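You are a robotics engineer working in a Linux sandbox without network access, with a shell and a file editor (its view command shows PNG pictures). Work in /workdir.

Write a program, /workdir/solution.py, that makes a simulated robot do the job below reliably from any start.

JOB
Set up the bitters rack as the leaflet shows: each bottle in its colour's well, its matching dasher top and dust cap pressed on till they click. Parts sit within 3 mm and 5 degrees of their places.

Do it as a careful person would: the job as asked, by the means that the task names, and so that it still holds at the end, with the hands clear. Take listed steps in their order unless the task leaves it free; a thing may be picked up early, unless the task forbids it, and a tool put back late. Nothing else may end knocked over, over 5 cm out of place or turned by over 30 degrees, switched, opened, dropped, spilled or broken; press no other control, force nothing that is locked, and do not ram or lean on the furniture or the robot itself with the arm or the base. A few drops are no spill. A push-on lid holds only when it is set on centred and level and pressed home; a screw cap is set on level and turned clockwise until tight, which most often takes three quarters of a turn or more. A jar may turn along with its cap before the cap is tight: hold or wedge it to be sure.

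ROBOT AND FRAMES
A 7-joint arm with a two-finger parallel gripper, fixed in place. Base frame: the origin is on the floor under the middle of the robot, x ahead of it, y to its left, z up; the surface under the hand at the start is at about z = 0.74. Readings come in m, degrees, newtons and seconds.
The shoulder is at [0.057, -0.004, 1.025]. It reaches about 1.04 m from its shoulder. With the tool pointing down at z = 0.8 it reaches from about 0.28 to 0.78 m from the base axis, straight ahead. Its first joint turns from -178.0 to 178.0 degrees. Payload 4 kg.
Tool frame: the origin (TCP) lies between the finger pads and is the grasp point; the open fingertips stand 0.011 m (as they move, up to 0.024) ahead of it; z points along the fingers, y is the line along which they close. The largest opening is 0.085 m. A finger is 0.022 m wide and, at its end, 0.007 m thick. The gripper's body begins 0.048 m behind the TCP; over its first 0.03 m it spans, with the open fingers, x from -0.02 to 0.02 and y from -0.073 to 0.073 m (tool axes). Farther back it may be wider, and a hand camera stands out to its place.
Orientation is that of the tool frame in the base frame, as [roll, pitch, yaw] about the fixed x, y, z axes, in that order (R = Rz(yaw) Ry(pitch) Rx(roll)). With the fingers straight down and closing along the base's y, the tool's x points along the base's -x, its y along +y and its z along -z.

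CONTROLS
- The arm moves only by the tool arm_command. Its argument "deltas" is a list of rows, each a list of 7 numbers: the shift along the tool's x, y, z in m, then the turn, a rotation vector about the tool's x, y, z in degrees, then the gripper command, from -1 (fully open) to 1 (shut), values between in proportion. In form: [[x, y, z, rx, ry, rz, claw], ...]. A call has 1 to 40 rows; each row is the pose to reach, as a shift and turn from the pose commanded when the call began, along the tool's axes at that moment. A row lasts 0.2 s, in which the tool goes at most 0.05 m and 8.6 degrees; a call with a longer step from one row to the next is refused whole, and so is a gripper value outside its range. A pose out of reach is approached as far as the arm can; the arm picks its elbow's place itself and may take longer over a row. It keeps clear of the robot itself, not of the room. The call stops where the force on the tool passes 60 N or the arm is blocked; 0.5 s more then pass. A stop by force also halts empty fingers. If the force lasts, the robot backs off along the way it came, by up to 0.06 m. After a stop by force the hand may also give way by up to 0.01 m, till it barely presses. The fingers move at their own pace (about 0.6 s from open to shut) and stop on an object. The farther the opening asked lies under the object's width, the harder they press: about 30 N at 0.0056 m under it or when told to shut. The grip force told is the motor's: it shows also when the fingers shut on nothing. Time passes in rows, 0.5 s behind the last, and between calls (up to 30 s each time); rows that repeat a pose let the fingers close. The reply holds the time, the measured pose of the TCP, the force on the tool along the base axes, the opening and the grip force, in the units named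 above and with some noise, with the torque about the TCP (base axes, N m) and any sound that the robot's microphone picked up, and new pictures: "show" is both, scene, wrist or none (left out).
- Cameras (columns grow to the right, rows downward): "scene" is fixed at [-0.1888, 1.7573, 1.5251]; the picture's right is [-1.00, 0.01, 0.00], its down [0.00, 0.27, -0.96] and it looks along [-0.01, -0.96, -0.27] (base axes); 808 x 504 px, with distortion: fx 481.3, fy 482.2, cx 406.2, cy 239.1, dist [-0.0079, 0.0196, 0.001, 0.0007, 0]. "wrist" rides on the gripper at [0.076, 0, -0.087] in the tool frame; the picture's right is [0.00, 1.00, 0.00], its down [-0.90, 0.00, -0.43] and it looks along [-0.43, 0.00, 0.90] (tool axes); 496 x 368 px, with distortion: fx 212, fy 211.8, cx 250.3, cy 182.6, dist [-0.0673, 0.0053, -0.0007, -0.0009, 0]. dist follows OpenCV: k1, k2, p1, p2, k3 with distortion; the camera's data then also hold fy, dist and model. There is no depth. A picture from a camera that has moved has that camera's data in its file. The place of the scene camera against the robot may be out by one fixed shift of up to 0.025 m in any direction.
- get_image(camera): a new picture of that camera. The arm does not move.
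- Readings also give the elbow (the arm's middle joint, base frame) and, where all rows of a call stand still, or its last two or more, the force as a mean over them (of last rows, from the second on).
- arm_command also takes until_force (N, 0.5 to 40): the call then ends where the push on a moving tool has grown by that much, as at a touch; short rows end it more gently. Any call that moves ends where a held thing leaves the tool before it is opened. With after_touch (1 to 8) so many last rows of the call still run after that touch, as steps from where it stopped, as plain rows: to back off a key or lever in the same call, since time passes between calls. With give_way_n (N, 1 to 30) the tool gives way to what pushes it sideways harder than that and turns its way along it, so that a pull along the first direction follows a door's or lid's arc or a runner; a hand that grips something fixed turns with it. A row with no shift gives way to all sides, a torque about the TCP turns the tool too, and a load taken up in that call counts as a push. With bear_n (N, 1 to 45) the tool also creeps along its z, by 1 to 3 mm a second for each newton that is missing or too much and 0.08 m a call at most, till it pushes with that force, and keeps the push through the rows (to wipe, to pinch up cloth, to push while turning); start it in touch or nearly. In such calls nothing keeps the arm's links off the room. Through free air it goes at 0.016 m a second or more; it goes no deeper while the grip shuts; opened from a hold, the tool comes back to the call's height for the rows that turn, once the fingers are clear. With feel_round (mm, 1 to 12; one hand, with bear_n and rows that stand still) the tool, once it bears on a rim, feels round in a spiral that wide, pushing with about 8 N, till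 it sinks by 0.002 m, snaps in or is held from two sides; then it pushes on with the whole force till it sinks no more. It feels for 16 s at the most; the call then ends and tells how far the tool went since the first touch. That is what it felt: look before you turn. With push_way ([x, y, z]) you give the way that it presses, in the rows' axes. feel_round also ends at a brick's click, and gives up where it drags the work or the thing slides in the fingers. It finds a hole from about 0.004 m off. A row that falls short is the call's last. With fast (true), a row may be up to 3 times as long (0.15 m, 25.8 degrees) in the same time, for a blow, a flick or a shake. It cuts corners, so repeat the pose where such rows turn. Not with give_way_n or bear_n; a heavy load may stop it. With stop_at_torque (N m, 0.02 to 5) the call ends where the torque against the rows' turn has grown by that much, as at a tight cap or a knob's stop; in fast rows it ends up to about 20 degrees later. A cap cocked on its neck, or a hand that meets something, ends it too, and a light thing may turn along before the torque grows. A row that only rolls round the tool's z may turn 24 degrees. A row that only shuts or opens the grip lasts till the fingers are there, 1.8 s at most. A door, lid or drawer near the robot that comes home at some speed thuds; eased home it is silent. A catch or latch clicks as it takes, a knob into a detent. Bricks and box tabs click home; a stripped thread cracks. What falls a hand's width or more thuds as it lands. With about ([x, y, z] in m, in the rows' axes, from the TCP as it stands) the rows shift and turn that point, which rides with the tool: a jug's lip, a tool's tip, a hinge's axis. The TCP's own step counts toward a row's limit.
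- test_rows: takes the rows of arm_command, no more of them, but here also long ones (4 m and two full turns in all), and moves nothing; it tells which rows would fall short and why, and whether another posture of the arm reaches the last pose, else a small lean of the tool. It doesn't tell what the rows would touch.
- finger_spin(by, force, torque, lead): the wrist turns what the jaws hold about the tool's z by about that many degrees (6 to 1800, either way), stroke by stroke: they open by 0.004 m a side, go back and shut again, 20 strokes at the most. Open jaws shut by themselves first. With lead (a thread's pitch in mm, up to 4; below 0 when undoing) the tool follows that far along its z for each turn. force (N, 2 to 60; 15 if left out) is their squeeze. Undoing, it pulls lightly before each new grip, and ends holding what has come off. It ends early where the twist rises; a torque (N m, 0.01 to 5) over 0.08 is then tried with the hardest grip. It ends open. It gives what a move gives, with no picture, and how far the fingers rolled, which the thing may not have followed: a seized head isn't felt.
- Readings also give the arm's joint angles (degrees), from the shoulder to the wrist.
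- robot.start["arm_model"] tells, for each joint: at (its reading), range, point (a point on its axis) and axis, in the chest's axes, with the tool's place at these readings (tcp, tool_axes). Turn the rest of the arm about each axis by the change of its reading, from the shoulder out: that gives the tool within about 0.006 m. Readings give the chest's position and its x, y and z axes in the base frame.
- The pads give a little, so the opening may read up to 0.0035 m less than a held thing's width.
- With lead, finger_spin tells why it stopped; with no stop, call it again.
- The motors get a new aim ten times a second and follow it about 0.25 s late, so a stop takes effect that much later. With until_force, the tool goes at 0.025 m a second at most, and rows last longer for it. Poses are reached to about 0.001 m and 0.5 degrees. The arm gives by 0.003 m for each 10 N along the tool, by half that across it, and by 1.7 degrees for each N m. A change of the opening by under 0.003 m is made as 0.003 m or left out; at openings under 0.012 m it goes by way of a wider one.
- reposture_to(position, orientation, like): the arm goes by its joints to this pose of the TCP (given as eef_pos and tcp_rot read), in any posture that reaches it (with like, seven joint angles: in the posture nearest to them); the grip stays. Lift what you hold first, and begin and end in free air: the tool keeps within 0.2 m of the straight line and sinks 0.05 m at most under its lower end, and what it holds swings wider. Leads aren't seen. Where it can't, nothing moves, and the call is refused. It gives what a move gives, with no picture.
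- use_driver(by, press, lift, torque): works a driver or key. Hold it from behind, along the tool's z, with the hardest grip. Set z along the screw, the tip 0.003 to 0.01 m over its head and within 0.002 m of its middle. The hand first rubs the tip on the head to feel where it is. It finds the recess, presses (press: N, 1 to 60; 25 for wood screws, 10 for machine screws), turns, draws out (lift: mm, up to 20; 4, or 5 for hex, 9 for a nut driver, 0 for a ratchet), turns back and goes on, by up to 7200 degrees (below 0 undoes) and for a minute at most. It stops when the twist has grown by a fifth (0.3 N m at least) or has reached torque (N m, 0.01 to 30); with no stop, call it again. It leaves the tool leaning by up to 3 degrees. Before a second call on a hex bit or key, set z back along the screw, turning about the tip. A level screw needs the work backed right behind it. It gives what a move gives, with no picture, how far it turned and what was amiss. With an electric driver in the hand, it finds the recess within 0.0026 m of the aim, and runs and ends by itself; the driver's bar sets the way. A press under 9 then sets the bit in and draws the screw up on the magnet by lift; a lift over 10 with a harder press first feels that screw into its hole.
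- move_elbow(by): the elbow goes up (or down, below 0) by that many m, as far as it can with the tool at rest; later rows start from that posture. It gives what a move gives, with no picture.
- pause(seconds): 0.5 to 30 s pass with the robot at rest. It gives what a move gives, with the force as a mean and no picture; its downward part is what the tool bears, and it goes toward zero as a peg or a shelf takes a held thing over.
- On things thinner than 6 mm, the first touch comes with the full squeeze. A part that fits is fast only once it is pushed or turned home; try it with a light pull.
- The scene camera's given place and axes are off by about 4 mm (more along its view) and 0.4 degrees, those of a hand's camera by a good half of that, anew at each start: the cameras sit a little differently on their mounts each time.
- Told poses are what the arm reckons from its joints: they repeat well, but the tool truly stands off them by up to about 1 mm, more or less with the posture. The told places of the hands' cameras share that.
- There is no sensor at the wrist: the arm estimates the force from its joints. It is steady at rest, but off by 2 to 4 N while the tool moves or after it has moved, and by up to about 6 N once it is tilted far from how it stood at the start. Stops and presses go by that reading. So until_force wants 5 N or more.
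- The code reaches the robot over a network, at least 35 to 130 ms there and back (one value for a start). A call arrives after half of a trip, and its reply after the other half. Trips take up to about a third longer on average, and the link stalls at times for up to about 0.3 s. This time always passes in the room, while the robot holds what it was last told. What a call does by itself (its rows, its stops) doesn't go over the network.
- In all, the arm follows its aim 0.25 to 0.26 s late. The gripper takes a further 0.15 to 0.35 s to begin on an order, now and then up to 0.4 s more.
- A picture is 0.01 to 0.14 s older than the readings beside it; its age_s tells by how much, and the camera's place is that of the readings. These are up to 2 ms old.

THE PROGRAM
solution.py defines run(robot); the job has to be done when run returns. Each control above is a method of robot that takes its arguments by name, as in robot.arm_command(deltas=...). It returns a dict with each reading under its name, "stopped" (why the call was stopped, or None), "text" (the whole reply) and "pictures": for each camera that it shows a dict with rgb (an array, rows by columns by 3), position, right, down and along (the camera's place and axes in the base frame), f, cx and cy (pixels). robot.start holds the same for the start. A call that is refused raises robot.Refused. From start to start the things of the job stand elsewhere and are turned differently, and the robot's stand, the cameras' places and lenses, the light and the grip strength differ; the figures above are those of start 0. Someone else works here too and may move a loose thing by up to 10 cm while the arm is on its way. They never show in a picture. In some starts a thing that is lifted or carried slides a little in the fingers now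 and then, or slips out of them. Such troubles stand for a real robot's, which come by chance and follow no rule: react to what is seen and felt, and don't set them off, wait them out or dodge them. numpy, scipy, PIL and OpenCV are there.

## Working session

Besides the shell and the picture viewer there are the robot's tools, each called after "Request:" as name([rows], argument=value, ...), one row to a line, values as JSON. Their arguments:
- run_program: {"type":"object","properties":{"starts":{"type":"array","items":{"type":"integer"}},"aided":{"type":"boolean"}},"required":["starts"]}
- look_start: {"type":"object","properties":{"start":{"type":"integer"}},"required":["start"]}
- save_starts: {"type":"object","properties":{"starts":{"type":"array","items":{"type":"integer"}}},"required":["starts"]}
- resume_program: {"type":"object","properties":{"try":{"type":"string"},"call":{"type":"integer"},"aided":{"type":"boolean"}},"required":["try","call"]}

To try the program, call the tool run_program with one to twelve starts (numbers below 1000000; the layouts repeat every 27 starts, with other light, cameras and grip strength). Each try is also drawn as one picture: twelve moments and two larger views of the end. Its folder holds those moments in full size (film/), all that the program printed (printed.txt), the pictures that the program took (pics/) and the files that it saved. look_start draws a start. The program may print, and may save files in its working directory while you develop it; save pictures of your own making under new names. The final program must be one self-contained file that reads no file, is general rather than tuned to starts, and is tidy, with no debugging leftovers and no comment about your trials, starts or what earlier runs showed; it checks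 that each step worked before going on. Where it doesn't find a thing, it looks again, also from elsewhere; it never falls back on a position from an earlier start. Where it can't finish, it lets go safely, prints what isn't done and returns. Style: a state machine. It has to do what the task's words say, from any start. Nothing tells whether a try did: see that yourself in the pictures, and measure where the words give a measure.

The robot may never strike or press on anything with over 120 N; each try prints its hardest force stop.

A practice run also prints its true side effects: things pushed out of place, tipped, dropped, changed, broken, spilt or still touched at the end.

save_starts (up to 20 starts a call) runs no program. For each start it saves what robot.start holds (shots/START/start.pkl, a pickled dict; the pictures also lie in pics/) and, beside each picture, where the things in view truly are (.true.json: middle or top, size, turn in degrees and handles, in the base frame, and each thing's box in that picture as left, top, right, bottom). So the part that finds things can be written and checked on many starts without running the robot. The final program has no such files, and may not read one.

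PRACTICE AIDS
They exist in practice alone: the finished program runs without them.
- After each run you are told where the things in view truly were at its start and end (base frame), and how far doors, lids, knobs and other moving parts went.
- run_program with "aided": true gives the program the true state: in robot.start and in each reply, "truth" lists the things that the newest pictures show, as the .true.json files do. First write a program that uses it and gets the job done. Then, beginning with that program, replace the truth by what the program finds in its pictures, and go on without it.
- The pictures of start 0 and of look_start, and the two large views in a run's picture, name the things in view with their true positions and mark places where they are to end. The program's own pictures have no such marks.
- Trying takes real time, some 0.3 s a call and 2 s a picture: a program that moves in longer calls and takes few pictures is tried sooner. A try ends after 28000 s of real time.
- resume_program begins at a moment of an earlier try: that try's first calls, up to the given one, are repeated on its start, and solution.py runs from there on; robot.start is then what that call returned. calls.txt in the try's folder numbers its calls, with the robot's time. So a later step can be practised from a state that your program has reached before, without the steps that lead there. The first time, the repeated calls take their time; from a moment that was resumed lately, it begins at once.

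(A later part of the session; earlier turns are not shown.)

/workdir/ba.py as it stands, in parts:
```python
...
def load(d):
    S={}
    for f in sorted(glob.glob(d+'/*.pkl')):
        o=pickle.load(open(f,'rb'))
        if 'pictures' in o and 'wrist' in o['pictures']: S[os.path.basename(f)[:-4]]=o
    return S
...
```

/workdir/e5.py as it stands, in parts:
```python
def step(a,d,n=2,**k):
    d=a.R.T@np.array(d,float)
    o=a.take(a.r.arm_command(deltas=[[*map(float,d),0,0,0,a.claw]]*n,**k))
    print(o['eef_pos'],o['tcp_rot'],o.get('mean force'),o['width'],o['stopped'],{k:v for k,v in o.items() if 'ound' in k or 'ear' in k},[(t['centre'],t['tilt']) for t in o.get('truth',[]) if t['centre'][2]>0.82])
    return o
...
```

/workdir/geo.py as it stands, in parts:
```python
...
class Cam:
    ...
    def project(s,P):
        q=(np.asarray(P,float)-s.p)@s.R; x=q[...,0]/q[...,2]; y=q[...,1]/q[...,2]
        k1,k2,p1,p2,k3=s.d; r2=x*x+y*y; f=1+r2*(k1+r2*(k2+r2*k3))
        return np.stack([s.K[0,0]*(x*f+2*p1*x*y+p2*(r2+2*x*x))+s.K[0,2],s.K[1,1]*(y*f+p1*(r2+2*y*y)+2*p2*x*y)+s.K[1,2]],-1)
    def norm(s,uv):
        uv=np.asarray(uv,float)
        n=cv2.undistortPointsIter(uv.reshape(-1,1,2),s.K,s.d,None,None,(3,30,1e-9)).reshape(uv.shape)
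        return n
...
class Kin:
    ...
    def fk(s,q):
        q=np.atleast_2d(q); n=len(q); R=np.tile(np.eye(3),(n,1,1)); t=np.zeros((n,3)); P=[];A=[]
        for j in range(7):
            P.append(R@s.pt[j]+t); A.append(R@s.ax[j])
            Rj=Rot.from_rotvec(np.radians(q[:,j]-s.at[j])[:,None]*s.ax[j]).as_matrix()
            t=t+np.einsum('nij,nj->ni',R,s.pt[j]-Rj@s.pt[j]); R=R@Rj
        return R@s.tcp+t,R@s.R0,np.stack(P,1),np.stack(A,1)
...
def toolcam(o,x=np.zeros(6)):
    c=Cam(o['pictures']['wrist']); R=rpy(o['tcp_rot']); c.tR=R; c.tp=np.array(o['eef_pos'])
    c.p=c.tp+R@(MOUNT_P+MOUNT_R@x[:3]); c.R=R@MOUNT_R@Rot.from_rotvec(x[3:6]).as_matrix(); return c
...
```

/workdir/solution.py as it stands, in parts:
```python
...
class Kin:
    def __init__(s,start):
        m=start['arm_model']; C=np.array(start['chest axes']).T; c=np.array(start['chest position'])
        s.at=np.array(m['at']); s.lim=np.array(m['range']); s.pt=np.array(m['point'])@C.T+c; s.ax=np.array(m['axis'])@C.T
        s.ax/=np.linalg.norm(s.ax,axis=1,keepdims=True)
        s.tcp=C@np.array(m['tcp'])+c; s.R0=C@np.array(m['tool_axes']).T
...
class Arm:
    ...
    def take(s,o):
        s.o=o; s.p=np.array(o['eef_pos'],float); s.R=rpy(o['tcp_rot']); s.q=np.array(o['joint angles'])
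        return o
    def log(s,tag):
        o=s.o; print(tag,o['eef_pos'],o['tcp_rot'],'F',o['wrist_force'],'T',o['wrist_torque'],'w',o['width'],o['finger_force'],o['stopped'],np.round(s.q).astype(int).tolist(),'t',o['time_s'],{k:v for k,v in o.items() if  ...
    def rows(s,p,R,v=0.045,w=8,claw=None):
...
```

View /workdir/tmp/a.png

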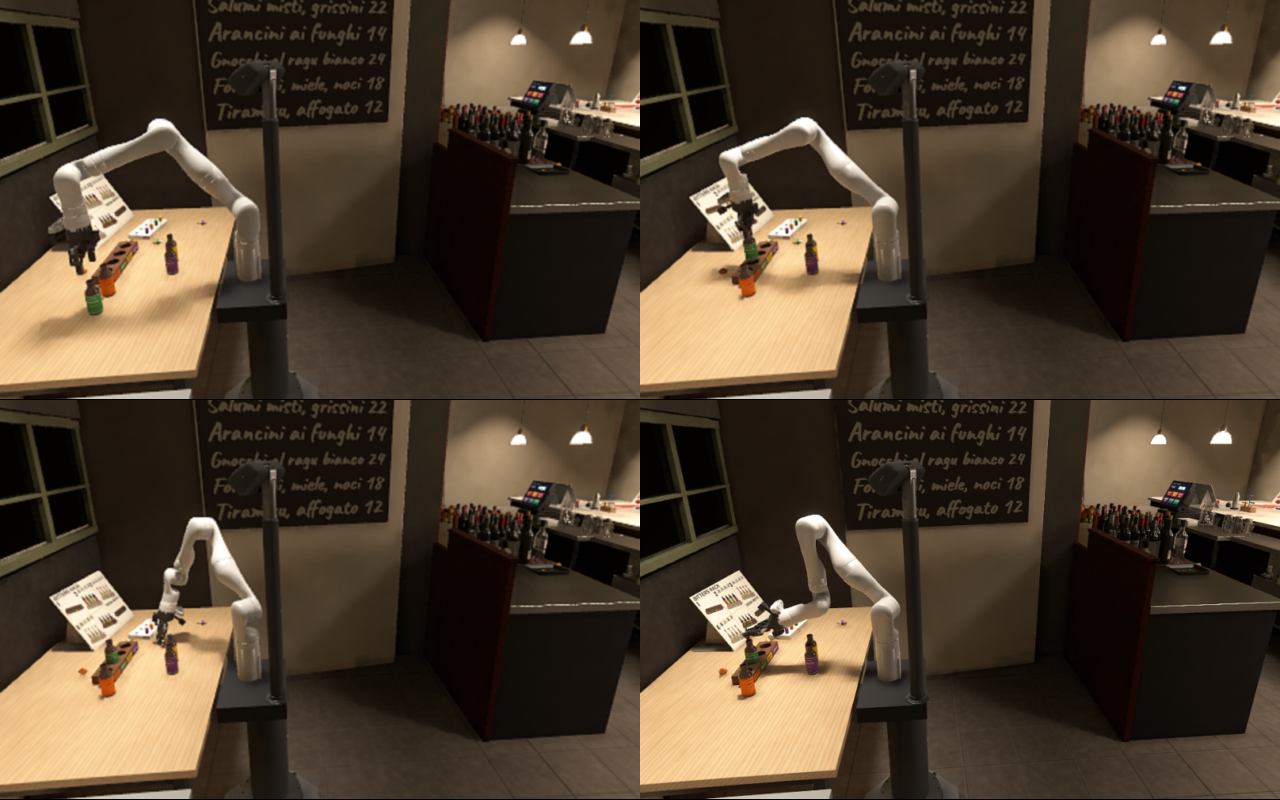

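```bash
cd /workdir && cat > an7.py <<'EOF'
from geo import *
np.set_printoptions(precision=0,suppress=True,linewidth=200)
for s in (0,6,15,1):
    st,L=pickle.load(open(f'runs/010_start{s}/L.pkl','rb')); k=Kin(st)
    for q0,q1,q2,t,res,stop,p,R,pp,RR in L:
        Q=np.linspace(q0,q1,30); P,_,J,_=k.fk(Q)
        d=P[-1]-P[0]; u=np.clip((P-P[0])@d/(d@d),0,1); dev=np.linalg.norm(P-P[0]-u[:,None]*d,axis=1).max()
        sink=min(P[0,2],P[-1,2])-P[:,2].min()
        m=abs(q1-q0).max()
        if res!='ok' or abs(q2-q1).max()>2 or dev>.17 or sink>0.04 or t/m>0.065: print(s,res[:8],stop,q0,q1,'dq',round(abs(q2-q1).max(),1),'t %.1f max %.0f  dev %.3f sink %.3f elb x %.2f  err %.4f'%(t,m,dev,sink,J[:,3,0].min(),np.linalg.norm(pp-p)))
    print(np.polyfit([abs(l[1]-l[0]).max() for l in L if l[4]=='ok'],[l[3] for l in L if l[4]=='ok'],1)*1000, np.round(np.percentile([np.linalg.norm(l[6]-l[8])*1e4 for l in L if l[4]=='ok'],[50,90,100])))
EOF
python an7.py
```

```text
0 ok None [  6.  14.  -8. 103.  34.  50. -72.] [-23.  23.  -0.  98.  49.  34. -75.] dq 0.8 t 2.4 max 29  dev 0.029 sink 0.000 elb x 0.16  err 0.0006
0 ok None [-59.  22.  -2. 125.   5. -40.  -2.] [-69.  42.  -7.  52.  -4.  95. 137.] dq 1.2 t 8.4 max 139  dev 0.108 sink 0.055 elb x 0.14  err 0.0004
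0 ok None [-70.  42.  -9.  52.  -3.  95. 136.] [-69.   9.  -6. 113.  36.  39. -66.] dq 3.6 t 11.0 max 202  dev 0.026 sink 0.007 elb x 0.08  err 0.0004
0 ok None [-47.  39.  -7.  50.   6.  96.  26.] [ -45.   39.   15.   46.   -8.   99. -164.] dq 2.7 t 10.4 max 190  dev 0.002 sink 0.000 elb x 0.24  err 0.0005
0 ok None [ -44.   39.   17.   46.  -10.   99. -163.] [ -7.  16. -10.  97.   8.  55. 159.] dq 2.2 t 17.0 max 322  dev 0.058 sink 0.000 elb x 0.17  err 0.0006
0 ok None [-29.  14.  -3.  95.  -2.  60.  16.] [  -2.   34.   17.   68.   -4.   98. -164.] dq 3.3 t 9.8 max 180  dev 0.008 sink 0.006 elb x 0.15  err 0.0002
0 ok None [-40.  12.  -1. 112.  47.  17. -58.] [-61.  -7.   4. 123. -17.  37.  33.] dq 2.7 t 5.4 max 91  dev 0.044 sink 0.007 elb x 0.03  err 0.0004
0 ok None [ 11.  23.  -5.  79. -20.  88. 117.] [-92.  -2.  -2. 118. -49.  50.  87.] dq 12.9 t 5.5 max 103  dev 0.143 sink 0.000 elb x 0.05  err 0.0005
0 ok None [-79.  -2.  10. 118. -48.  50.  86.] [-80.  15. -11.  99.  -8.  47.  30.] dq 1.2 t 3.8 max 56  dev 0.015 sink 0.000 elb x 0.05  err 0.0007
0 ok None [-81.  16. -13.  99.  -8.  47.  29.] [-93.   2.  -7. 116.  -8.  41.  21.] dq 4.8 t 1.6 max 17  dev 0.008 sink 0.000 elb x 0.05  err 0.0011
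0 it found None [-69.  32. -12.  72.   3.  82. 152.] [-75. -13.   0. 133. -41.  57.  96.] dq 60.7 t 0.0 max 61  dev 0.015 sink 0.000 elb x 0.03  err 0.2554
0 ok None [ -27.   11.   11.  118.   69.   44. -109.] [ 11.  15.  10.  89. -25.  62.  61.] dq 2.1 t 9.6 max 170  dev 0.078 sink 0.040 elb x 0.13  err 0.0007
0 ok None [  9.  15.   8.  89. -25.  61.  60.] [ 17.  13.   6.  88.   8.  77. 105.] dq 1.7 t 3.1 max 45  dev 0.017 sink 0.010 elb x 0.15  err 0.0004
0 ok None [ 16.  13.   4.  88.   9.  77. 104.] [ -35.    7.    9.   94.    4.   88. -151.] dq 4.9 t 13.7 max 256  dev 0.045 sink 0.000 elb x 0.10  err 0.0005
0 ok None [ -31.    7.   14.   94.    3.   88. -150.] [  17.   35.   -6.   66.   -9.   73. -114.] dq 0.3 t 3.3 max 48  dev 0.113 sink 0.000 elb x 0.10  err 0.0010
0 ok None [  18.   35.   -6.   66.   -9.   73. -114.] [ 16.  -2.   9. 120.  14.  48. -45.] dq 6.3 t 4.3 max 69  dev 0.030 sink 0.000 elb x 0.05  err 0.0005
0 ok None [-44.  19.  -8. 123.  54. -31. -32.] [ -57.   41.   -0.   42.    3.   98. -113.] dq 2.4 t 7.4 max 129  dev 0.126 sink 0.006 elb x 0.16  err 0.0005
0 ok None [-20.  43.  -5.  44.  10. 109.  24.] [-27.   1.  12. 111.  18.  76.  62.] dq 3.4 t 3.8 max 68  dev 0.044 sink 0.000 elb x 0.06  err 0.0006
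0 ok None [-31.   1.   9. 112.  18.  76.  61.] [-42.  24.  -0.  79.  -0.  54.   1.] dq 0.7 t 4.0 max 60  dev 0.009 sink 0.000 elb x 0.06  err 0.0005
0 ok None [-43.  24.  -1.  80.   0.  53.   1.] [-58.   6. -14. 108. -15.  69. -78.] dq 5.7 t 4.8 max 79  dev 0.007 sink 0.000 elb x 0.08  err 0.0004
0 ok None [-53.   5.  -8. 108. -15.  69. -77.] [ 13.  24.   1.  72.   8.  78. 127.] dq 3.3 t 11.1 max 203  dev 0.044 sink 0.000 elb x 0.08  err 0.0006
[ 51. 807.] [ 5.  8. 11.]
6 ok None [125. -43.  80.  90.  43.  97. 138.] [-56.   7.   2.  99.   3.  58. -10.] dq 2.3 t 8.8 max 181  dev 0.131 sink 0.000 elb x -0.04  err 0.0005
6 ok None [-54.   6.   5.  99.   2.  58.  -9.] [-51.  11.   9.  95.  10.  49. -26.] dq 0.3 t 1.7 max 17  dev 0.002 sink 0.000 elb x 0.08  err 0.0007
6 ok None [-51.  11.   8.  95.  10.  49. -26.] [60.  5.  9. 98.  9. 77. 88.] dq 3.6 t 6.6 max 114  dev 0.188 sink 0.003 elb x 0.08  err 0.0005
6 it found None [56.  5.  5. 98.  9. 77. 88.] [-42. -19. -15. 142. -86.  21.  95.] dq 98.7 t 0.0 max 99  dev 0.081 sink 0.017 elb x -0.05  err 0.3351
6 ok None [56.  5.  5. 98.  9. 77. 88.] [ -41.   38.   10.   58.   -8.   80. -151.] dq 3.7 t 13.0 max 239  dev 0.158 sink 0.000 elb x 0.08  err 0.0004
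6 ok None [-24.  11.  -1. 140.  61. -48. -28.] [ 18. -20.  -2. 136.  23.  41. -47.] dq 2.5 t 5.3 max 89  dev 0.015 sink 0.000 elb x -0.07  err 0.0003
6 ok None [ -8. -23.   1. 131.  37.  45. -60.] [ -32.   12.   14.  115.   84.   20. -102.] dq 2.7 t 3.2 max 47  dev 0.037 sink 0.000 elb x -0.10  err 0.0009
6 ok None [-63.  31.  -8.  73.  -0.  81. 136.] [ -73.   29.   15.   70.   -6.   87. -163.] dq 4.5 t 15.8 max 299  dev 0.014 sink 0.000 elb x 0.11  err 0.0002
6 ok None [ -70.   29.   19.   70.   -8.   86. -161.] [ -9.   2. -14. 110.  -3.  66.  53.] dq 5.2 t 11.6 max 214  dev 0.131 sink 0.000 elb x 0.07  err 0.0002
6 ok None [  9.  -2.  -7. 112.   3.  70. -91.] [ -97.   13.   -9.   93.  -13.   70. -101.] dq 5.5 t 5.4 max 106  dev 0.116 sink 0.000 elb x 0.04  err 0.0006
6 ok None [ -92.   13.   -3.   94.  -15.   70. -100.] [-78.  -1.  -2. 120.  -7.  26.  11.] dq 11.0 t 6.4 max 110  dev 0.012 sink 0.008 elb x 0.05  err 0.0005
6 ok None [-37.  24.  -9.  73.   1.  83. -88.] [  0.  44. -12.  51.   4.  96. 154.] dq 3.2 t 13.0 max 243  dev 0.032 sink 0.000 elb x 0.19  err 0.0004
6 it found None [ -1.  45. -15.  50.   6.  96. 153.] [-32. -11.  -1. 137. -63.  66. 117.] dq 86.6 t 0.0 max 87  dev 0.014 sink 0.000 elb x -0.01  err 0.2561
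6 ok None [ -1.  45. -15.  50.   6.  96. 153.] [-66.  22.  10.  90. -27.  56.  65.] dq 2.0 t 5.5 max 88  dev 0.099 sink 0.003 elb x 0.12  err 0.0005
6 ok None [-64.  22.  12.  90. -28.  56.  66.] [-83. -20.   1. 140. -21.  28.  34.] dq 3.0 t 3.5 max 50  dev 0.028 sink 0.000 elb x 0.04  err 0.0006
6 ok None [-80. -20.   3. 140. -20.  27.  32.] [-14.  40.  -3.  46.  17.  95. -91.] dq 2.7 t 9.9 max 123  dev 0.090 sink 0.000 elb x 0.03  err 0.0007
6 ok None [ -7.  34.   2.  58.   3.  86. 112.] [ -60.   -1.    1.  113.    2.   70. -127.] dq 12.0 t 12.9 max 240  dev 0.081 sink 0.000 elb x 0.05  err 0.0006
6 ok None [ -48.   -1.   13.  113.    2.   70. -127.] [ -33.    5.   -6.  109.   -3.   61. -152.] dq 4.0 t 2.2 max 25  dev 0.021 sink 0.000 elb x 0.05  err 0.0002
6 ok None [ -1. -15.   1. 138.  -6.  14.   8.] [-20.  -4.  -7. 118. -17.  43.  36.] dq 1.5 t 2.4 max 29  dev 0.005 sink 0.002 elb x -0.05  err 0.0007
6 ok None [-19.  -4.  -5. 119. -17.  42.  36.] [ 18.   1.  -1. 106.  -1.  48.   3.] dq 20.7 t 2.6 max 36  dev 0.009 sink 0.000 elb x 0.03  err 0.0008
6 ok None [-40.  29.  -4.  73.   4.  89.   9.] [-71.  37.  -9.  63.  17.  95.  38.] dq 1.8 t 2.3 max 31  dev 0.021 sink 0.000 elb x 0.14  err 0.0006
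6 ok None [-70.  37.  -7.  63.  16.  95.  39.] [ 33.  42.  -1.  51. -11.  92. 113.] dq 3.0 t 5.4 max 103  dev 0.238 sink 0.007 elb x 0.14  err 0.0006
[ 50. 872.] [5. 7. 9.]
15 ok None [-62.  37.   7.  56. -22.  82.  73.] [-31.   7.   5. 114. -35.  31.  55.] dq 2.7 t 3.4 max 57  dev 0.050 sink 0.000 elb x 0.10  err 0.0004
15 ok None [-34.   7.   2. 114. -35.  31.  54.] [ 29.  10.  -6. 104.  35.  46. -66.] dq 3.1 t 6.9 max 120  dev 0.033 sink 0.023 elb x 0.10  err 0.0005
15 ok None [ 31.  10.  -3. 104.  34.  46. -65.] [ 58.  15.  -2. 104.  51.  46. -88.] dq 0.9 t 2.4 max 27  dev 0.008 sink 0.000 elb x 0.12  err 0.0002
15 ok None [-33.  35.  -6.  67.  12.  78. -87.] [-42.  49.  -2.  29.  -9. 108. 117.] dq 3.0 t 11.1 max 204  dev 0.006 sink 0.000 elb x 0.26  err 0.0003
15 ok None [-43.  49.  -5.  29.  -7. 107. 117.] [-63.  -5.   5. 130. -15.   9.  18.] dq 2.5 t 5.9 max 101  dev 0.055 sink 0.000 elb x 0.04  err 0.0003
15 ok None [-60.  -5.   7. 131. -13.   9.  16.] [-74.  11.  -6. 106.  25.  59. -86.] dq 3.5 t 6.1 max 102  dev 0.034 sink 0.011 elb x 0.04  err 0.0007
15 ok None [-45.  20.  12.  94. -26.  51.  57.] [ -8.  -4.  -5. 110.   5.  68. 139.] dq 6.0 t 4.9 max 82  dev 0.051 sink 0.000 elb x 0.03  err 0.0005
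15 ok None [-47.  -6.   0. 119.  -0.  58.   2.] [ -8.  31.  16.  72.  -7.  76. -49.] dq 1.6 t 3.4 max 51  dev 0.041 sink 0.000 elb x 0.03  err 0.0003
15 ok None [ -9.  31.  15.  72.  -6.  76. -49.] [ -12.   50.   16.   39.   -8.  109. -165.] dq 2.6 t 6.7 max 116  dev 0.002 sink 0.000 elb x 0.28  err 0.0008
15 ok None [-62.  22. -16. 109. -71.  21.  96.] [ -22.    6.   -3.  109.  -15.   56. -119.] dq 2.1 t 11.6 max 216  dev 0.070 sink 0.000 elb x 0.10  err 0.0008
15 ok None [ -20.    5.   -1.  109.  -15.   56. -119.] [ 33.  -1. -10. 115.  22.  50. -57.] dq 20.8 t 4.2 max 63  dev 0.014 sink 0.005 elb x 0.06  err 0.0004
15 ok None [ 50.  20.   7.  83.   6.  75. 107.] [-93.   7.   2.  98. -23.  78. 100.] dq 2.5 t 7.2 max 144  dev 0.191 sink 0.000 elb x 0.05  err 0.0005
15 ok None [-91.   7.   4.  98. -23.  78. 101.] [-40.  13. -11. 100.   3.  67. -87.] dq 3.7 t 10.2 max 188  dev 0.023 sink 0.000 elb x 0.05  err 0.0006
15 ok None [-42.   8. -17. 128.  64. -15. -50.] [-39.  13.  16. 120.  82. -32. -62.] dq 0.8 t 2.3 max 33  dev 0.015 sink 0.000 elb x 0.10  err 0.0009
15 ok None [-40.  13.  15. 120.  82. -32. -62.] [ -8.   2. -11. 104.   2.  76.  39.] dq 6.2 t 6.3 max 108  dev 0.040 sink 0.010 elb x 0.08  err 0.0006
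15 ok None [-28.  20.  -7.  95.  -7.  34.  17.] [-45.  26. -13.  71.  -3.  72.  36.] dq 2.1 t 2.8 max 38  dev 0.009 sink 0.000 elb x 0.18  err 0.0008
15 ok None [-43.  26. -10.  71.  -4.  73.  37.] [ -57.   44.   10.   52.    6.   98. -135.] dq 3.4 t 9.4 max 172  dev 0.030 sink 0.000 elb x 0.19  err 0.0006
15 ok None [ -55.   44.   13.   52.    5.   98. -134.] [-55.  21.   5. 131.  84. -73. -29.] dq 0.6 t 9.4 max 171  dev 0.188 sink 0.020 elb x 0.14  err 0.0003
15 ok None [-56.  21.   5. 131.  84. -73. -29.] [-67.  -2.  -0. 115.   5.  64. 119.] dq 17.7 t 9.4 max 148  dev 0.238 sink 0.008 elb x 0.05  err 0.0003
15 ok None [  5.  33. -15.  70.  15.  83.  53.] [-29.  14.   4.  92.   5.  45. -11.] dq 3.3 t 4.1 max 64  dev 0.043 sink 0.000 elb x 0.15  err 0.0008
[ 50. 862.] [ 5.  8. 12.]
1 ok None [ 17.  12.  15. 100.  10.  73.  65.] [ 15.  16. -16. 114.  -5.  -0.  10.] dq 8.6 t 4.6 max 73  dev 0.056 sink 0.033 elb x 0.15  err 0.0005
1 ok None [ 16.  16. -15. 114. -14.   0.  19.] [ 39.  24.   4. 120. -28. -31.  16.] dq 0.4 t 2.5 max 31  dev 0.008 sink 0.000 elb x 0.17  err 0.0007
1 ok None [ 40.  24.   4. 120. -29. -31.  16.] [-28. -10.   9. 137.  79.  27. -98.] dq 2.3 t 6.6 max 115  dev 0.099 sink 0.018 elb x -0.01  err 0.0007
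1 ok None [-26. -10.  11. 137.  78.  28. -98.] [ 31.  33.  -9.  66.  20.  77. -75.] dq 0.3 t 4.1 max 71  dev 0.179 sink 0.000 elb x -0.01  err 0.0007
1 ok None [ 31.  33.  -9.  66.  20.  77. -75.] [  8.   4.  -1. 138. -50. -37.  31.] dq 5.2 t 6.7 max 114  dev 0.059 sink 0.019 elb x 0.09  err 0.0002
1 ok None [ 13.   4.   4. 139. -49. -37.  30.] [-3. 22. 14. 82.  6. 78. 83.] dq 3.1 t 6.6 max 115  dev 0.112 sink 0.029 elb x 0.09  err 0.0002
1 ok None [-5. 22. 11. 82.  7. 78. 82.] [ 37.   6.   2. 125. -97. -40.  64.] dq 3.0 t 6.8 max 118  dev 0.153 sink 0.014 elb x 0.10  err 0.0005
1 ok None [-46.  22.  -4. 130. -66. -65.  26.] [-33.  14. -13.  97.   9.  68. -77.] dq 3.9 t 7.7 max 133  dev 0.196 sink 0.026 elb x 0.14  err 0.0006
1 ok None [10. 37. -9. 59.  9. 90. 27.] [-17.  19.   9.  85. -22.  69.  73.] dq 2.0 t 3.1 max 47  dev 0.007 sink 0.000 elb x 0.19  err 0.0004
1 ok None [-18.  20.   7.  85. -21.  69.  73.] [ -3.  25. -14.  74.  -4.  70.  39.] dq 0.2 t 2.6 max 33  dev 0.011 sink 0.000 elb x 0.19  err 0.0003
1 it found None [ -3.  25. -14.  74.  -4.  70.  39.] [-35. -29.   0. 131.  -5.  44.   8.] dq 56.9 t 0.0 max 57  dev 0.062 sink 0.000 elb x -0.11  err 0.3921
1 ok None [ -3.  25. -14.  74.  -4.  70.  39.] [ -0.  25.  -2.  92. -50.  39.  78.] dq 0.4 t 3.5 max 47  dev 0.032 sink 0.000 elb x 0.24  err 0.0003
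1 ok None [ -0.  25.  -2.  92. -50.  40.  78.] [-21.   7.  -2. 109.  -1.  24.   2.] dq 3.7 t 4.7 max 76  dev 0.025 sink 0.008 elb x 0.11  err 0.0004
1 ok None [-18.   7.   2. 108.  -3.  25.   4.] [-95.   2.   0. 120. -42.  45.  83.] dq 13.0 t 5.0 max 80  dev 0.054 sink 0.004 elb x 0.05  err 0.0005
1 ok None [-82.   2.  13. 121. -42.  45.  83.] [  44.   -2.  -33.  141. -103.  -43.   56.] dq 8.9 t 7.2 max 127  dev 0.270 sink 0.000 elb x 0.05  err 0.0002
1 ok None [  35.   -2.  -41.  141. -103.  -43.   56.] [-16.   8.   8.  96. -12.  74.  83.] dq 0.9 t 7.2 max 117  dev 0.194 sink 0.000 elb x 0.05  err 0.0008
1 ok None [-46.   6.  -5. 132.  64. -32. -43.] [  -5.   29.    4.   63.    0.   90. -130.] dq 2.6 t 7.0 max 122  dev 0.137 sink 0.009 elb x 0.09  err 0.0005
1 ok None [  -6.   29.    2.   63.    2.   90. -131.] [ -57.   19.    0.   92.   14.   74. -110.] dq 3.7 t 3.1 max 51  dev 0.065 sink 0.000 elb x 0.13  err 0.0003
1 ok None [  2. -24.  -2. 128.   7.  49. -16.] [-30.  31. -12.  70.  14.  88.  44.] dq 1.2 t 4.0 max 60  dev 0.044 sink 0.000 elb x -0.11  err 0.0009
1 ok None [-30.  31. -11.  70.  13.  88.  44.] [-61.  19.   3.  89.   1.  60. -10.] dq 1.6 t 3.5 max 53  dev 0.025 sink 0.003 elb x 0.12  err 0.0009
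1 ok None [-60.  18.   5.  89.   0.  60.  -8.] [-94.  15. -55. 142.  16. -30.   4.] dq 3.0 t 5.5 max 90  dev 0.068 sink 0.048 elb x 0.04  err 0.0004
1 ok None [-92.  13. -52. 142.  18. -30.   2.] [ -2.  26.  -3. 120.  17. -33.  -9.] dq 2.3 t 4.8 max 90  dev 0.046 sink 0.000 elb x 0.05  err 0.0004
1 ok None [ -4.  26.  -5. 120.  16. -33.  -8.] [ -79.   21.  -54.  141. -100.  -81.   25.] dq 5.8 t 6.8 max 116  dev 0.216 sink 0.000 elb x 0.08  err 0.0004
1 ok None [ -75.   19.  -49.  142. -100.  -78.   25.] [ 41.  10.  10. 106.  16.  62.  94.] dq 2.3 t 8.7 max 140  dev 0.284 sink 0.032 elb x 0.09  err 0.0003
1 it found None [ 39.  10.   8. 106.  17.  62.  93.] [-21. -12.  -2. 130.  43.  45. -79.] dq 172.3 t 0.0 max 172  dev 0.057 sink 0.000 elb x -0.02  err 0.3893
1 ok None [ 39.  10.   8. 106.  17.  62.  93.] [-44.   2.  -5. 101.   8.  67. 142.] dq 13.7 t 4.9 max 83  dev 0.061 sink 0.000 elb x 0.07  err 0.0005
1 ok None [-32.   2.   9. 102.   7.  66. 143.] [-94. -30.   2. 136. -41.  54.  72.] dq 5.5 t 4.8 max 71  dev 0.009 sink 0.003 elb x 0.01  err 0.0007
1 ok None [-89. -30.   4. 136. -38.  52.  69.] [-39.  22.   7.  79. -10.  79.  90.] dq 2.2 t 3.4 max 56  dev 0.038 sink 0.000 elb x 0.03  err 0.0005
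1 ok None [-41.  22.   5.  79.  -9.  79.  89.] [-23.  -2.   3. 120. -32.  46.  68.] dq 4.1 t 2.8 max 41  dev 0.024 sink 0.000 elb x 0.04  err 0.0007
[ 52. 742.] [5. 8. 9.]
```

```bash
cd /workdir && cat > lay2.py <<'EOF'
import json,numpy as np,pickle
def things(s):
    th={}
    for k in (s,s+27):
        if k>=40: continue
        for c in('scene','wrist'):
            for t in json.load(open(f'shots/{k}/pics/000_{c}.true.json'))['things']: th[(t['name'],tuple(np.round(t['centre'],2)))]=t
    return list(th.values())
if __name__=='__main__':
  for s in range(27):
    T=things(s); P=np.array([t['centre'] for t in T if t['name'] in('bitters bottle','dasher top','dust cap')]); az=np.degrees(np.arctan2(P[:,1],P[:,0]-.06)); r=np.hypot(P[:,1],P[:,0]-.06)
    d=pickle.load(open(f'shots/{s}/start.pkl','rb'))
    print(s,len(P),'az %.0f %.0f r %.2f %.2f'%(az.min(),az.max(),r.min(),r.max()),[(t['name'][:4],t['centre'][:2],t['yaw']) for t in T if t['name'] in('drying block','leaflet')],np.round(d['pictures']['scene']['position'],2))
EOF
python lay2.py
```

```text
0 12 az -39 26 r 0.43 0.72 [('dryi', [0.609, -0.34], -95.0)] [-0.19  1.76  1.53]
1 12 az -44 27 r 0.38 0.80 [('dryi', [0.604, -0.285], -86.0), ('leaf', [0.829, -0.331], -77.0)] [-1.16  1.56  1.85]
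2 12 az -50 20 r 0.48 0.85 [('dryi', [0.498, -0.32], -89.0)] [-3.96  0.99  1.86]
3 11 az -42 36 r 0.39 0.77 [('dryi', [0.641, -0.34], -86.0), ('leaf', [0.863, -0.376], -94.0)] [-0.93  1.49  1.94]
4 12 az -52 35 r 0.38 0.70 [('dryi', [0.624, -0.333], -85.0), ('leaf', [0.855, -0.24], -81.0)] [-1.05  1.86  1.95]
5 12 az -42 33 r 0.47 0.82 [('dryi', [0.62, -0.3], -90.0), ('leaf', [0.893, -0.281], -91.0)] [-0.7   1.51  1.89]
6 12 az -43 40 r 0.38 0.77 [('dryi', [0.507, -0.228], -80.0)] [-0.51  1.83  2.01]
7 12 az -62 20 r 0.32 0.75 [] [-0.09  1.52  1.64]
8 12 az -37 46 r 0.35 0.73 [('dryi', [0.503, -0.232], -103.0)] [-0.7   1.98  1.51]
9 12 az -36 26 r 0.44 0.89 [] [-0.01  1.5   1.51]
10 12 az -43 24 r 0.51 0.85 [('dryi', [0.549, -0.36], -91.0)] [-2.88  1.43  1.86]
11 12 az -38 44 r 0.40 0.80 [('dryi', [0.598, -0.222], -106.0)] [-0.67  1.46  1.99]
12 12 az -47 33 r 0.36 0.81 [] [-1.23  1.68  2.33]
13 11 az -47 43 r 0.44 0.86 [('dryi', [0.47, -0.233], -113.0)] [-0.69  1.49  2.18]
14 12 az -58 27 r 0.39 0.67 [('dryi', [0.58, -0.384], -91.0)] [-0.25  1.3   1.54]
15 12 az -93 -13 r 0.35 0.78 [('dryi', [0.267, -0.708], -141.0)] [0.73 1.41 1.88]
16 12 az -47 43 r 0.44 0.75 [('dryi', [0.587, -0.369], -92.0)] [-0.93  1.51  1.75]
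17 11 az -34 43 r 0.42 0.72 [('dryi', [0.684, -0.266], -87.0), ('leaf', [0.876, -0.269], -89.0)] [-0.12  1.42  1.73]
18 12 az -41 29 r 0.36 0.78 [('dryi', [0.57, -0.35], -90.0)] [-0.41  1.53  1.46]
19 11 az -28 41 r 0.34 0.76 [('dryi', [0.444, -0.122], -110.0), ('leaf', [0.869, -0.225], -91.0)] [-1.44  1.48  2.15]
20 12 az -41 37 r 0.34 0.69 [] [-2.86  1.37  1.75]
21 8 az -32 36 r 0.35 0.82 [] [-0.39  1.6   1.49]
22 9 az -37 19 r 0.35 0.83 [] [-1.28  1.68  2.04]
23 8 az -24 39 r 0.40 0.72 [] [-0.52  1.46  1.57]
24 11 az -39 43 r 0.40 0.73 [] [-0.96  1.42  1.97]
25 12 az -38 34 r 0.39 0.81 [('dryi', [0.615, -0.34], -89.0)] [-0.24  1.87  1.73]
26 8 az -31 32 r 0.39 0.70 [] [-1.08  1.72  1.85]
```

```bash
mkdir -p /workdir/src && cd /workdir && cat > src/a_base.py <<'EOF'
"""Sets up the bitters rack: bottles into their wells, then dasher tops, then dust caps.

Everything is found with the wrist camera, by fitting outlines of the known parts to its
pictures. Grasps and paths are checked against a model of what was found.
"""
from dataclasses import dataclass

import cv2
import numpy as np
from scipy.spatial.transform import Rotation

# ---------------------------------------------------------------------------- geometry

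UP = np.array([0.0, 0.0, 1.0])


def unit(v):
    v = np.asarray(v, float)
    return v / (np.linalg.norm(v, axis=-1, keepdims=True) + 1e-12)


def turn(axis, degrees):
    """Rotation matrices about a coordinate axis (0, 1 or 2), one for each angle."""
    a = np.radians(np.asarray(degrees, float))
    i, j = (axis + 1) % 3, (axis + 2) % 3
    R = np.zeros(a.shape + (3, 3))
    R[..., axis, axis] = 1
    R[..., i, i] = R[..., j, j] = np.cos(a)
    R[..., j, i] = np.sin(a)
    R[..., i, j] = -np.sin(a)
    return R


def heading(degrees):
    """Level unit vectors."""
    return turn(2, degrees)[..., 0]


def bearing(v):
    return np.degrees(np.arctan2(v[..., 1], v[..., 0]))


def wrap(degrees):
    return (degrees + 180) % 360 - 180


def angle_between(a, b):
    return np.degrees(np.arccos(np.clip(np.sum(unit(a) * unit(b), -1), -1, 1)))


def frame_along(axis, toward=(1.0, 0.013, 0.007)):
    """A rotation whose z is the axis and whose x lies on the side of `toward`."""
    z = unit(axis)
    y = unit(np.cross(z, toward))
    return np.stack([np.cross(y, z), y, z], -1)


def tool_frame(yaw, lean):
    """Fingers down, then swung by `lean` toward `yaw`, the side on which the camera is."""
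    return turn(2, yaw) @ turn(1, -np.asarray(lean)) @ np.diag([1.0, -1.0, -1.0])


def transposed(R):
    return np.swapaxes(R, -1, -2)


def rotated(R, v):
    return (R @ np.asarray(v, float)[..., None])[..., 0]


def rotation_vector(R):
    return Rotation.from_matrix(R).as_rotvec(degrees=True)


# ---------------------------------------------------------------------------- the arm

FULL_OPENING = 0.085


class Kinematics:
    """The arm as three links with a spherical wrist; solved with the elbow on top."""

    def __init__(self, start):
        model = start["arm_model"]
        points, axes = np.array(model["point"]), np.array(model["axis"])
        self.shoulder = np.array(start["chest position"]) + [*points[0, :2], points[1, 2]]
        self.upper = abs((points[3] - points[1]) @ axes[2])
        self.fore = abs((points[5] - points[3]) @ axes[4])
        self.hand = abs((np.array(model["tcp"]) - points[5]) @ axes[6])
        self.low, self.high = np.array(model["range"]).T
        self.low[1] = -6.0  # farther back the elbow meets the robot's mast

    def forward(self, q):
        """Returns the TCP, the tool's axes, the elbow and the wrist."""
        R = turn(2, q[..., 0]) @ turn(1, q[..., 1])
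        elbow = self.shoulder + self.upper * R[..., 2]
        R = R @ turn(2, -q[..., 2]) @ turn(1, q[..., 3])
        wrist = elbow + self.fore * R[..., 2]
        R = R @ turn(2, -q[..., 4]) @ turn(1, q[..., 5]) @ turn(2, 180 - q[..., 6])
        return wrist + self.hand * R[..., 2], R, elbow, wrist

    def inverse(self, p, R):
        """Returns joint angles for each pose, and how many degrees they keep from a limit."""
        d = p - self.hand * R[..., 2] - self.shoulder
        span = np.linalg.norm(d, axis=-1)
        cosine = (span ** 2 - self.upper ** 2 - self.fore ** 2) / (2 * self.upper * self.fore)
        bend = np.arccos(np.clip(cosine, -1, 1))
        inner = np.arctan2(self.fore * np.sin(bend), self.upper + self.fore * np.cos(bend))
        q1, q2, q4 = bearing(d), angle_between(d, UP) - np.degrees(inner), np.degrees(bend)
        W = transposed(turn(2, q1) @ turn(1, q2 + q4)) @ R
        q5, q6 = -bearing(W[..., 2]), angle_between(W[..., 2], UP)
        flip = np.abs(q5) > 90
        q5, q6 = np.where(flip, wrap(q5 + 180), q5), np.where(flip, -q6, q6)
        rest = transposed(turn(2, -q5) @ turn(1, q6)) @ W
        q = np.stack([q1, q2, 0 * q1, q4, q5, q6, wrap(180 - bearing(rest[..., 0]))], -1)
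        slack = np.minimum(q - self.low, self.high - q).min(-1)
        return q, np.minimum(slack, q4 - 12)

    def radial(self, p):
        """The level direction from the shoulder to p."""
        return unit((p - self.shoulder) * [1, 1, 0])


class Arm:
    """Moves of the tool in the base frame, with the newest readings."""

    def __init__(self, robot):
        self.robot = robot
        self.kin = Kinematics(robot.start)
        self.opening = FULL_OPENING
        self.clicked = False
        self.read(robot.start)

    def read(self, reply):
        self.reply = reply
        self.p = np.array(reply["eef_pos"], float)
        self.R = Rotation.from_euler("xyz", reply["tcp_rot"], degrees=True).as_matrix()
        self.q = np.array(reply["joint angles"], float)
        self.force = np.array(reply.get("mean force", reply["wrist_force"]), float)
        self.width = reply["width"]
        self.stopped = reply.get("stopped")
        self.clicked |= "snap" in str(reply.get("heard"))

    def send(self, steps, **options):
        """Runs rows of shift and turn in the tool's axes, at the present opening."""
        claw = float(np.clip(1 - 2 * self.opening / FULL_OPENING, -1, 1))
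        rows = [[*map(float, step), claw] for step in steps]
        self.read(self.robot.arm_command(deltas=rows, **options))

    def follow(self, points, frames, rest=1, **options):
        """Goes through closely spaced poses in free air."""
        for first in range(0, len(points), 36):
            part = slice(first, first + 36)
            steps = np.c_[(points[part] - self.p) @ self.R, rotation_vector(self.R.T @ frames[part])]
            self.send([*steps, *[steps[-1]] * rest], **options)
            if self.stopped:
                return

    def line(self, p, R=None, pace=0.04, rest=1, **options):
        """Goes straight to a pose."""
        spin = np.zeros(3) if R is None else rotation_vector(self.R.T @ R)
        count = int(max(np.linalg.norm(p - self.p) / pace, np.linalg.norm(spin) / 7)) + 1
        share = np.linspace(0, 1, count + 1)[1:, None]
        frames = self.R @ Rotation.from_rotvec(share * spin, degrees=True).as_matrix()
        self.follow(self.p + share * (p - self.p), frames, rest, **options)

    def swing(self, p, R, q):
        """Goes to a pose by the joints; tells whether the robot took the order."""
        angles = Rotation.from_matrix(R).as_euler("xyz", degrees=True)
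        try:
            self.read(self.robot.reposture_to(
                position=p.tolist(), orientation=angles.tolist(), like=q.tolist()))
        except self.robot.Refused:
            return False
        return True
EOF
cat > e8.py <<'EOF'
import pickle
def run(robot):
    a=Arm(robot); S=[]
    def pose(az,r,z,lean): return a.kin.shoulder*[1,1,0]+r*heading(az)+z*UP, tool_frame(az,lean)
    az=[-85,-53,-21,11,43]
    if bearing(a.p)>-20: az=az[::-1]
    p,R=pose(az[0],0.44,1.02,27); q,s=a.kin.inverse(p,R); print(a.swing(p,R,q),np.round(q),np.round(a.q))
    for z in az:
        a.line(*pose(z,0.36,1.02,27),rest=2,show='wrist'); S.append(a.reply)
    P=np.array([t['centre'] for o in S for t in o['truth'] if t['name']!='dust cap']); b=bearing(P-a.kin.shoulder); c=(b.min()+b.max())/2
    az2=c+np.array([-44,-22,0,22,44])
    if az[-1]>0: az2=az2[::-1]
    for z in az2:
        a.line(*pose(z,0.56,1.04,30),rest=2,show='wrist'); S.append(a.reply)
    print(np.round(a.q))
    pickle.dump(({k:v for k,v in robot.start.items() if k!='pictures'},S),open('S.pkl','wb'))
EOF
cat > t1.py <<'EOF'
exec(open('src/a_base.py').read())
import pickle
for s in range(0,12):
    d=pickle.load(open(f'shots/{s}/start.pkl','rb')); k=Kinematics(d)
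    p,R,e,w=k.forward(np.array(d['joint angles'])); q,sl=k.inverse(p,R); p2,R2,_,_=k.forward(q)
    print(np.round((p-d['eef_pos'])*1e3,1),np.round(Rotation.from_matrix(R).as_euler('xyz',degrees=True),1),np.round(q),round(float(sl)),np.abs(p2-p).max()<1e-6,np.abs(R2-R).max()<1e-6)
print(k.shoulder,k.upper,k.fore,k.hand)
EOF
python t1.py; cat src/a_base.py e8.py > solution.py
```

```text
[-2.   0.5  0.5] [-179.9    0.  -179.9] [ -43.   13.   -0.   99.    0.   67. -137.] 19 True True
[-3.7  1.8  2. ] [-179.9   -0.  -179.8] [ -36.   26.   -0.   77.    0.   77. -144.] 31 True True
[ 2.  -0.2 -0.1] [-1.8e+02  1.0e-01 -1.8e+02] [ 36.  26.   0.  71.   0.  83. 144.] 31 True True
[ 1.2 -1.2 -0.4] [180.  -0. 180.] [ 41.  26.   0.  72.  -0.  82. 139.] 32 True True
[-8.4 -0.8  3.9] [-179.9   -0.   180. ] [ -12.   23.   -0.   86.    0.   71. -168.] 7 True True
[ 4.1  0.3 -1.8] [-180.    0.  180.] [ 32.  26.   0.  72.   0.  82. 148.] 27 True True
[ -2.3 -13.3  -8.9] [-1.8e+02  1.0e-01  1.8e+02] [  -4.   12.   -0.   90.   -0.   78. -176.] -1 True True
[ 9.8 -0.2 -5.1] [1.800e+02 1.000e-01 1.799e+02] [  2.  27.   0.  80.  -0.  73. 178.] -3 True True
[-3.9  0.9  1.2] [-180.    0. -180.] [ -38.   15.   -0.   85.    0.   80. -142.] 21 True True
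[ 2.4 -0.  -0.9] [1.8e+02 1.0e-01 1.8e+02] [ 35.  26.   0.  73.   0.  80. 145.] 30 True True
[ 6.2  1.7 -1.7] [ 1.800e+02 -1.000e-01 -1.799e+02] [ 26.  14.   0.  82.  -0.  85. 154.] 20 True True
[-4.2 -0.1  1. ] [1.800e+02 1.000e-01 1.799e+02] [ -17.   12.   -0.   84.   -0.   85. -163.] 12 True True
[ 5.9900e-02 -3.0000e-04  1.0248e+00] 0.42075092 0.31433469 0.30950024
```

```bash
cd /workdir && cat > src/b_hand.py <<'EOF'

# ---------------------------------------------------------------------------- the hand's shape

CAMERA_AT = np.array([0.0758, 0.0, -0.0867])
CAMERA_AXES = np.array([[0, 1, 0], [-0.903, 0, -0.4297], [-0.4297, 0, 0.903]]).T


def fingertip_reach(opening):
    """How far the fingertips stand ahead of the TCP."""
    return np.sqrt(0.0575 ** 2 - (opening / 2 - 0.0057) ** 2) - 0.033


def slab(half_width, corners, spacing):
    """Points on a prism: a polygon in the tool's y and z, drawn out along x."""
    corners = np.array(corners, float)
    rim = np.vstack([np.linspace(a, b, int(np.linalg.norm(b - a) / spacing) + 1, endpoint=False)
                     for a, b in zip(corners, np.roll(corners, -1, 0))])
    across = np.linspace(-half_width, half_width, int(2 * half_width / spacing) + 2)
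    return np.array([[x, y, z] for x in across for y, z in rim])


def hand_solids(opening):
    """The links of both fingers and the palm, as clouds of points in the tool frame."""
    y, tip = opening / 2, fingertip_reach(opening)
    knuckle = np.array([y + 0.0075, tip - 0.0445])
    root = np.array([0.0132, -0.0775])
    side = unit((knuckle - root)[::-1] * [1, -1])
    finger = [
        slab(0.011, [(y, tip), (y + 0.007, tip), (y + 0.014, tip - 0.025), (y + 0.014, tip - 0.04),
                     (y, tip - 0.04)], 0.008),
        slab(0.0135, [(y + 0.014, tip - 0.038), (y + 0.03, tip - 0.047), (y + 0.031, tip - 0.055),
                      (0.069, -0.066 - 0.5 * y), (0.035, -0.09), knuckle], 0.014),
        slab(0.0195, [knuckle + [-0.004, 0.005], knuckle + 0.006 * side + [0, 0.004],
                      root + 0.006 * side, root - 0.006 * side], 0.02)]
    palm = slab(0.0195, [(-0.03, -0.064), (0.03, -0.064), (0.04, -0.09), (-0.04, -0.09)], 0.02)
    return finger + [cloud * [1, -1, 1] for cloud in finger] + [palm]
EOF
cat > t2.py <<'EOF'
exec(open('src/a_base.py').read()+open('src/b_hand.py').read())
import pickle,geo
x=np.load('runs/005_start7/cal.npy'); ims=[]
for f in ('009_start7/s2','006_start7/t4','007_start7/u0','008_start7/k2'):
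    o=pickle.load(open(f'runs/{f}.pkl','rb')); c=geo.toolcam(o,x); im=cv2.resize(((c.rgb[170:,:,::-1]/255)**0.55*255).astype(np.uint8),None,fx=2,fy=2,interpolation=cv2.INTER_CUBIC)
    n=0
    for cl in hand_solids(o['width']):
        n+=len(cl); P=cl@c.tR.T+c.tp; q=(P-c.p)@c.R; ok=np.hypot(q[:,0],q[:,1])<2.2*q[:,2]
        u=((c.project(P[ok])-[0,170]+.5)*2-.5).astype(np.float32)
        cv2.polylines(im,[np.int32(cv2.convexHull(u)*16)],True,(0,255,0),1,cv2.LINE_AA,4)
    ims.append(im); print(o['width'],n)
cv2.imwrite('tmp/a.png',np.vstack([np.hstack(ims[:2]),np.hstack(ims[2:])]))
EOF
python t2.py
```

```text
0.0852 309
0.026 321
0.0456 315
0.016 321
```

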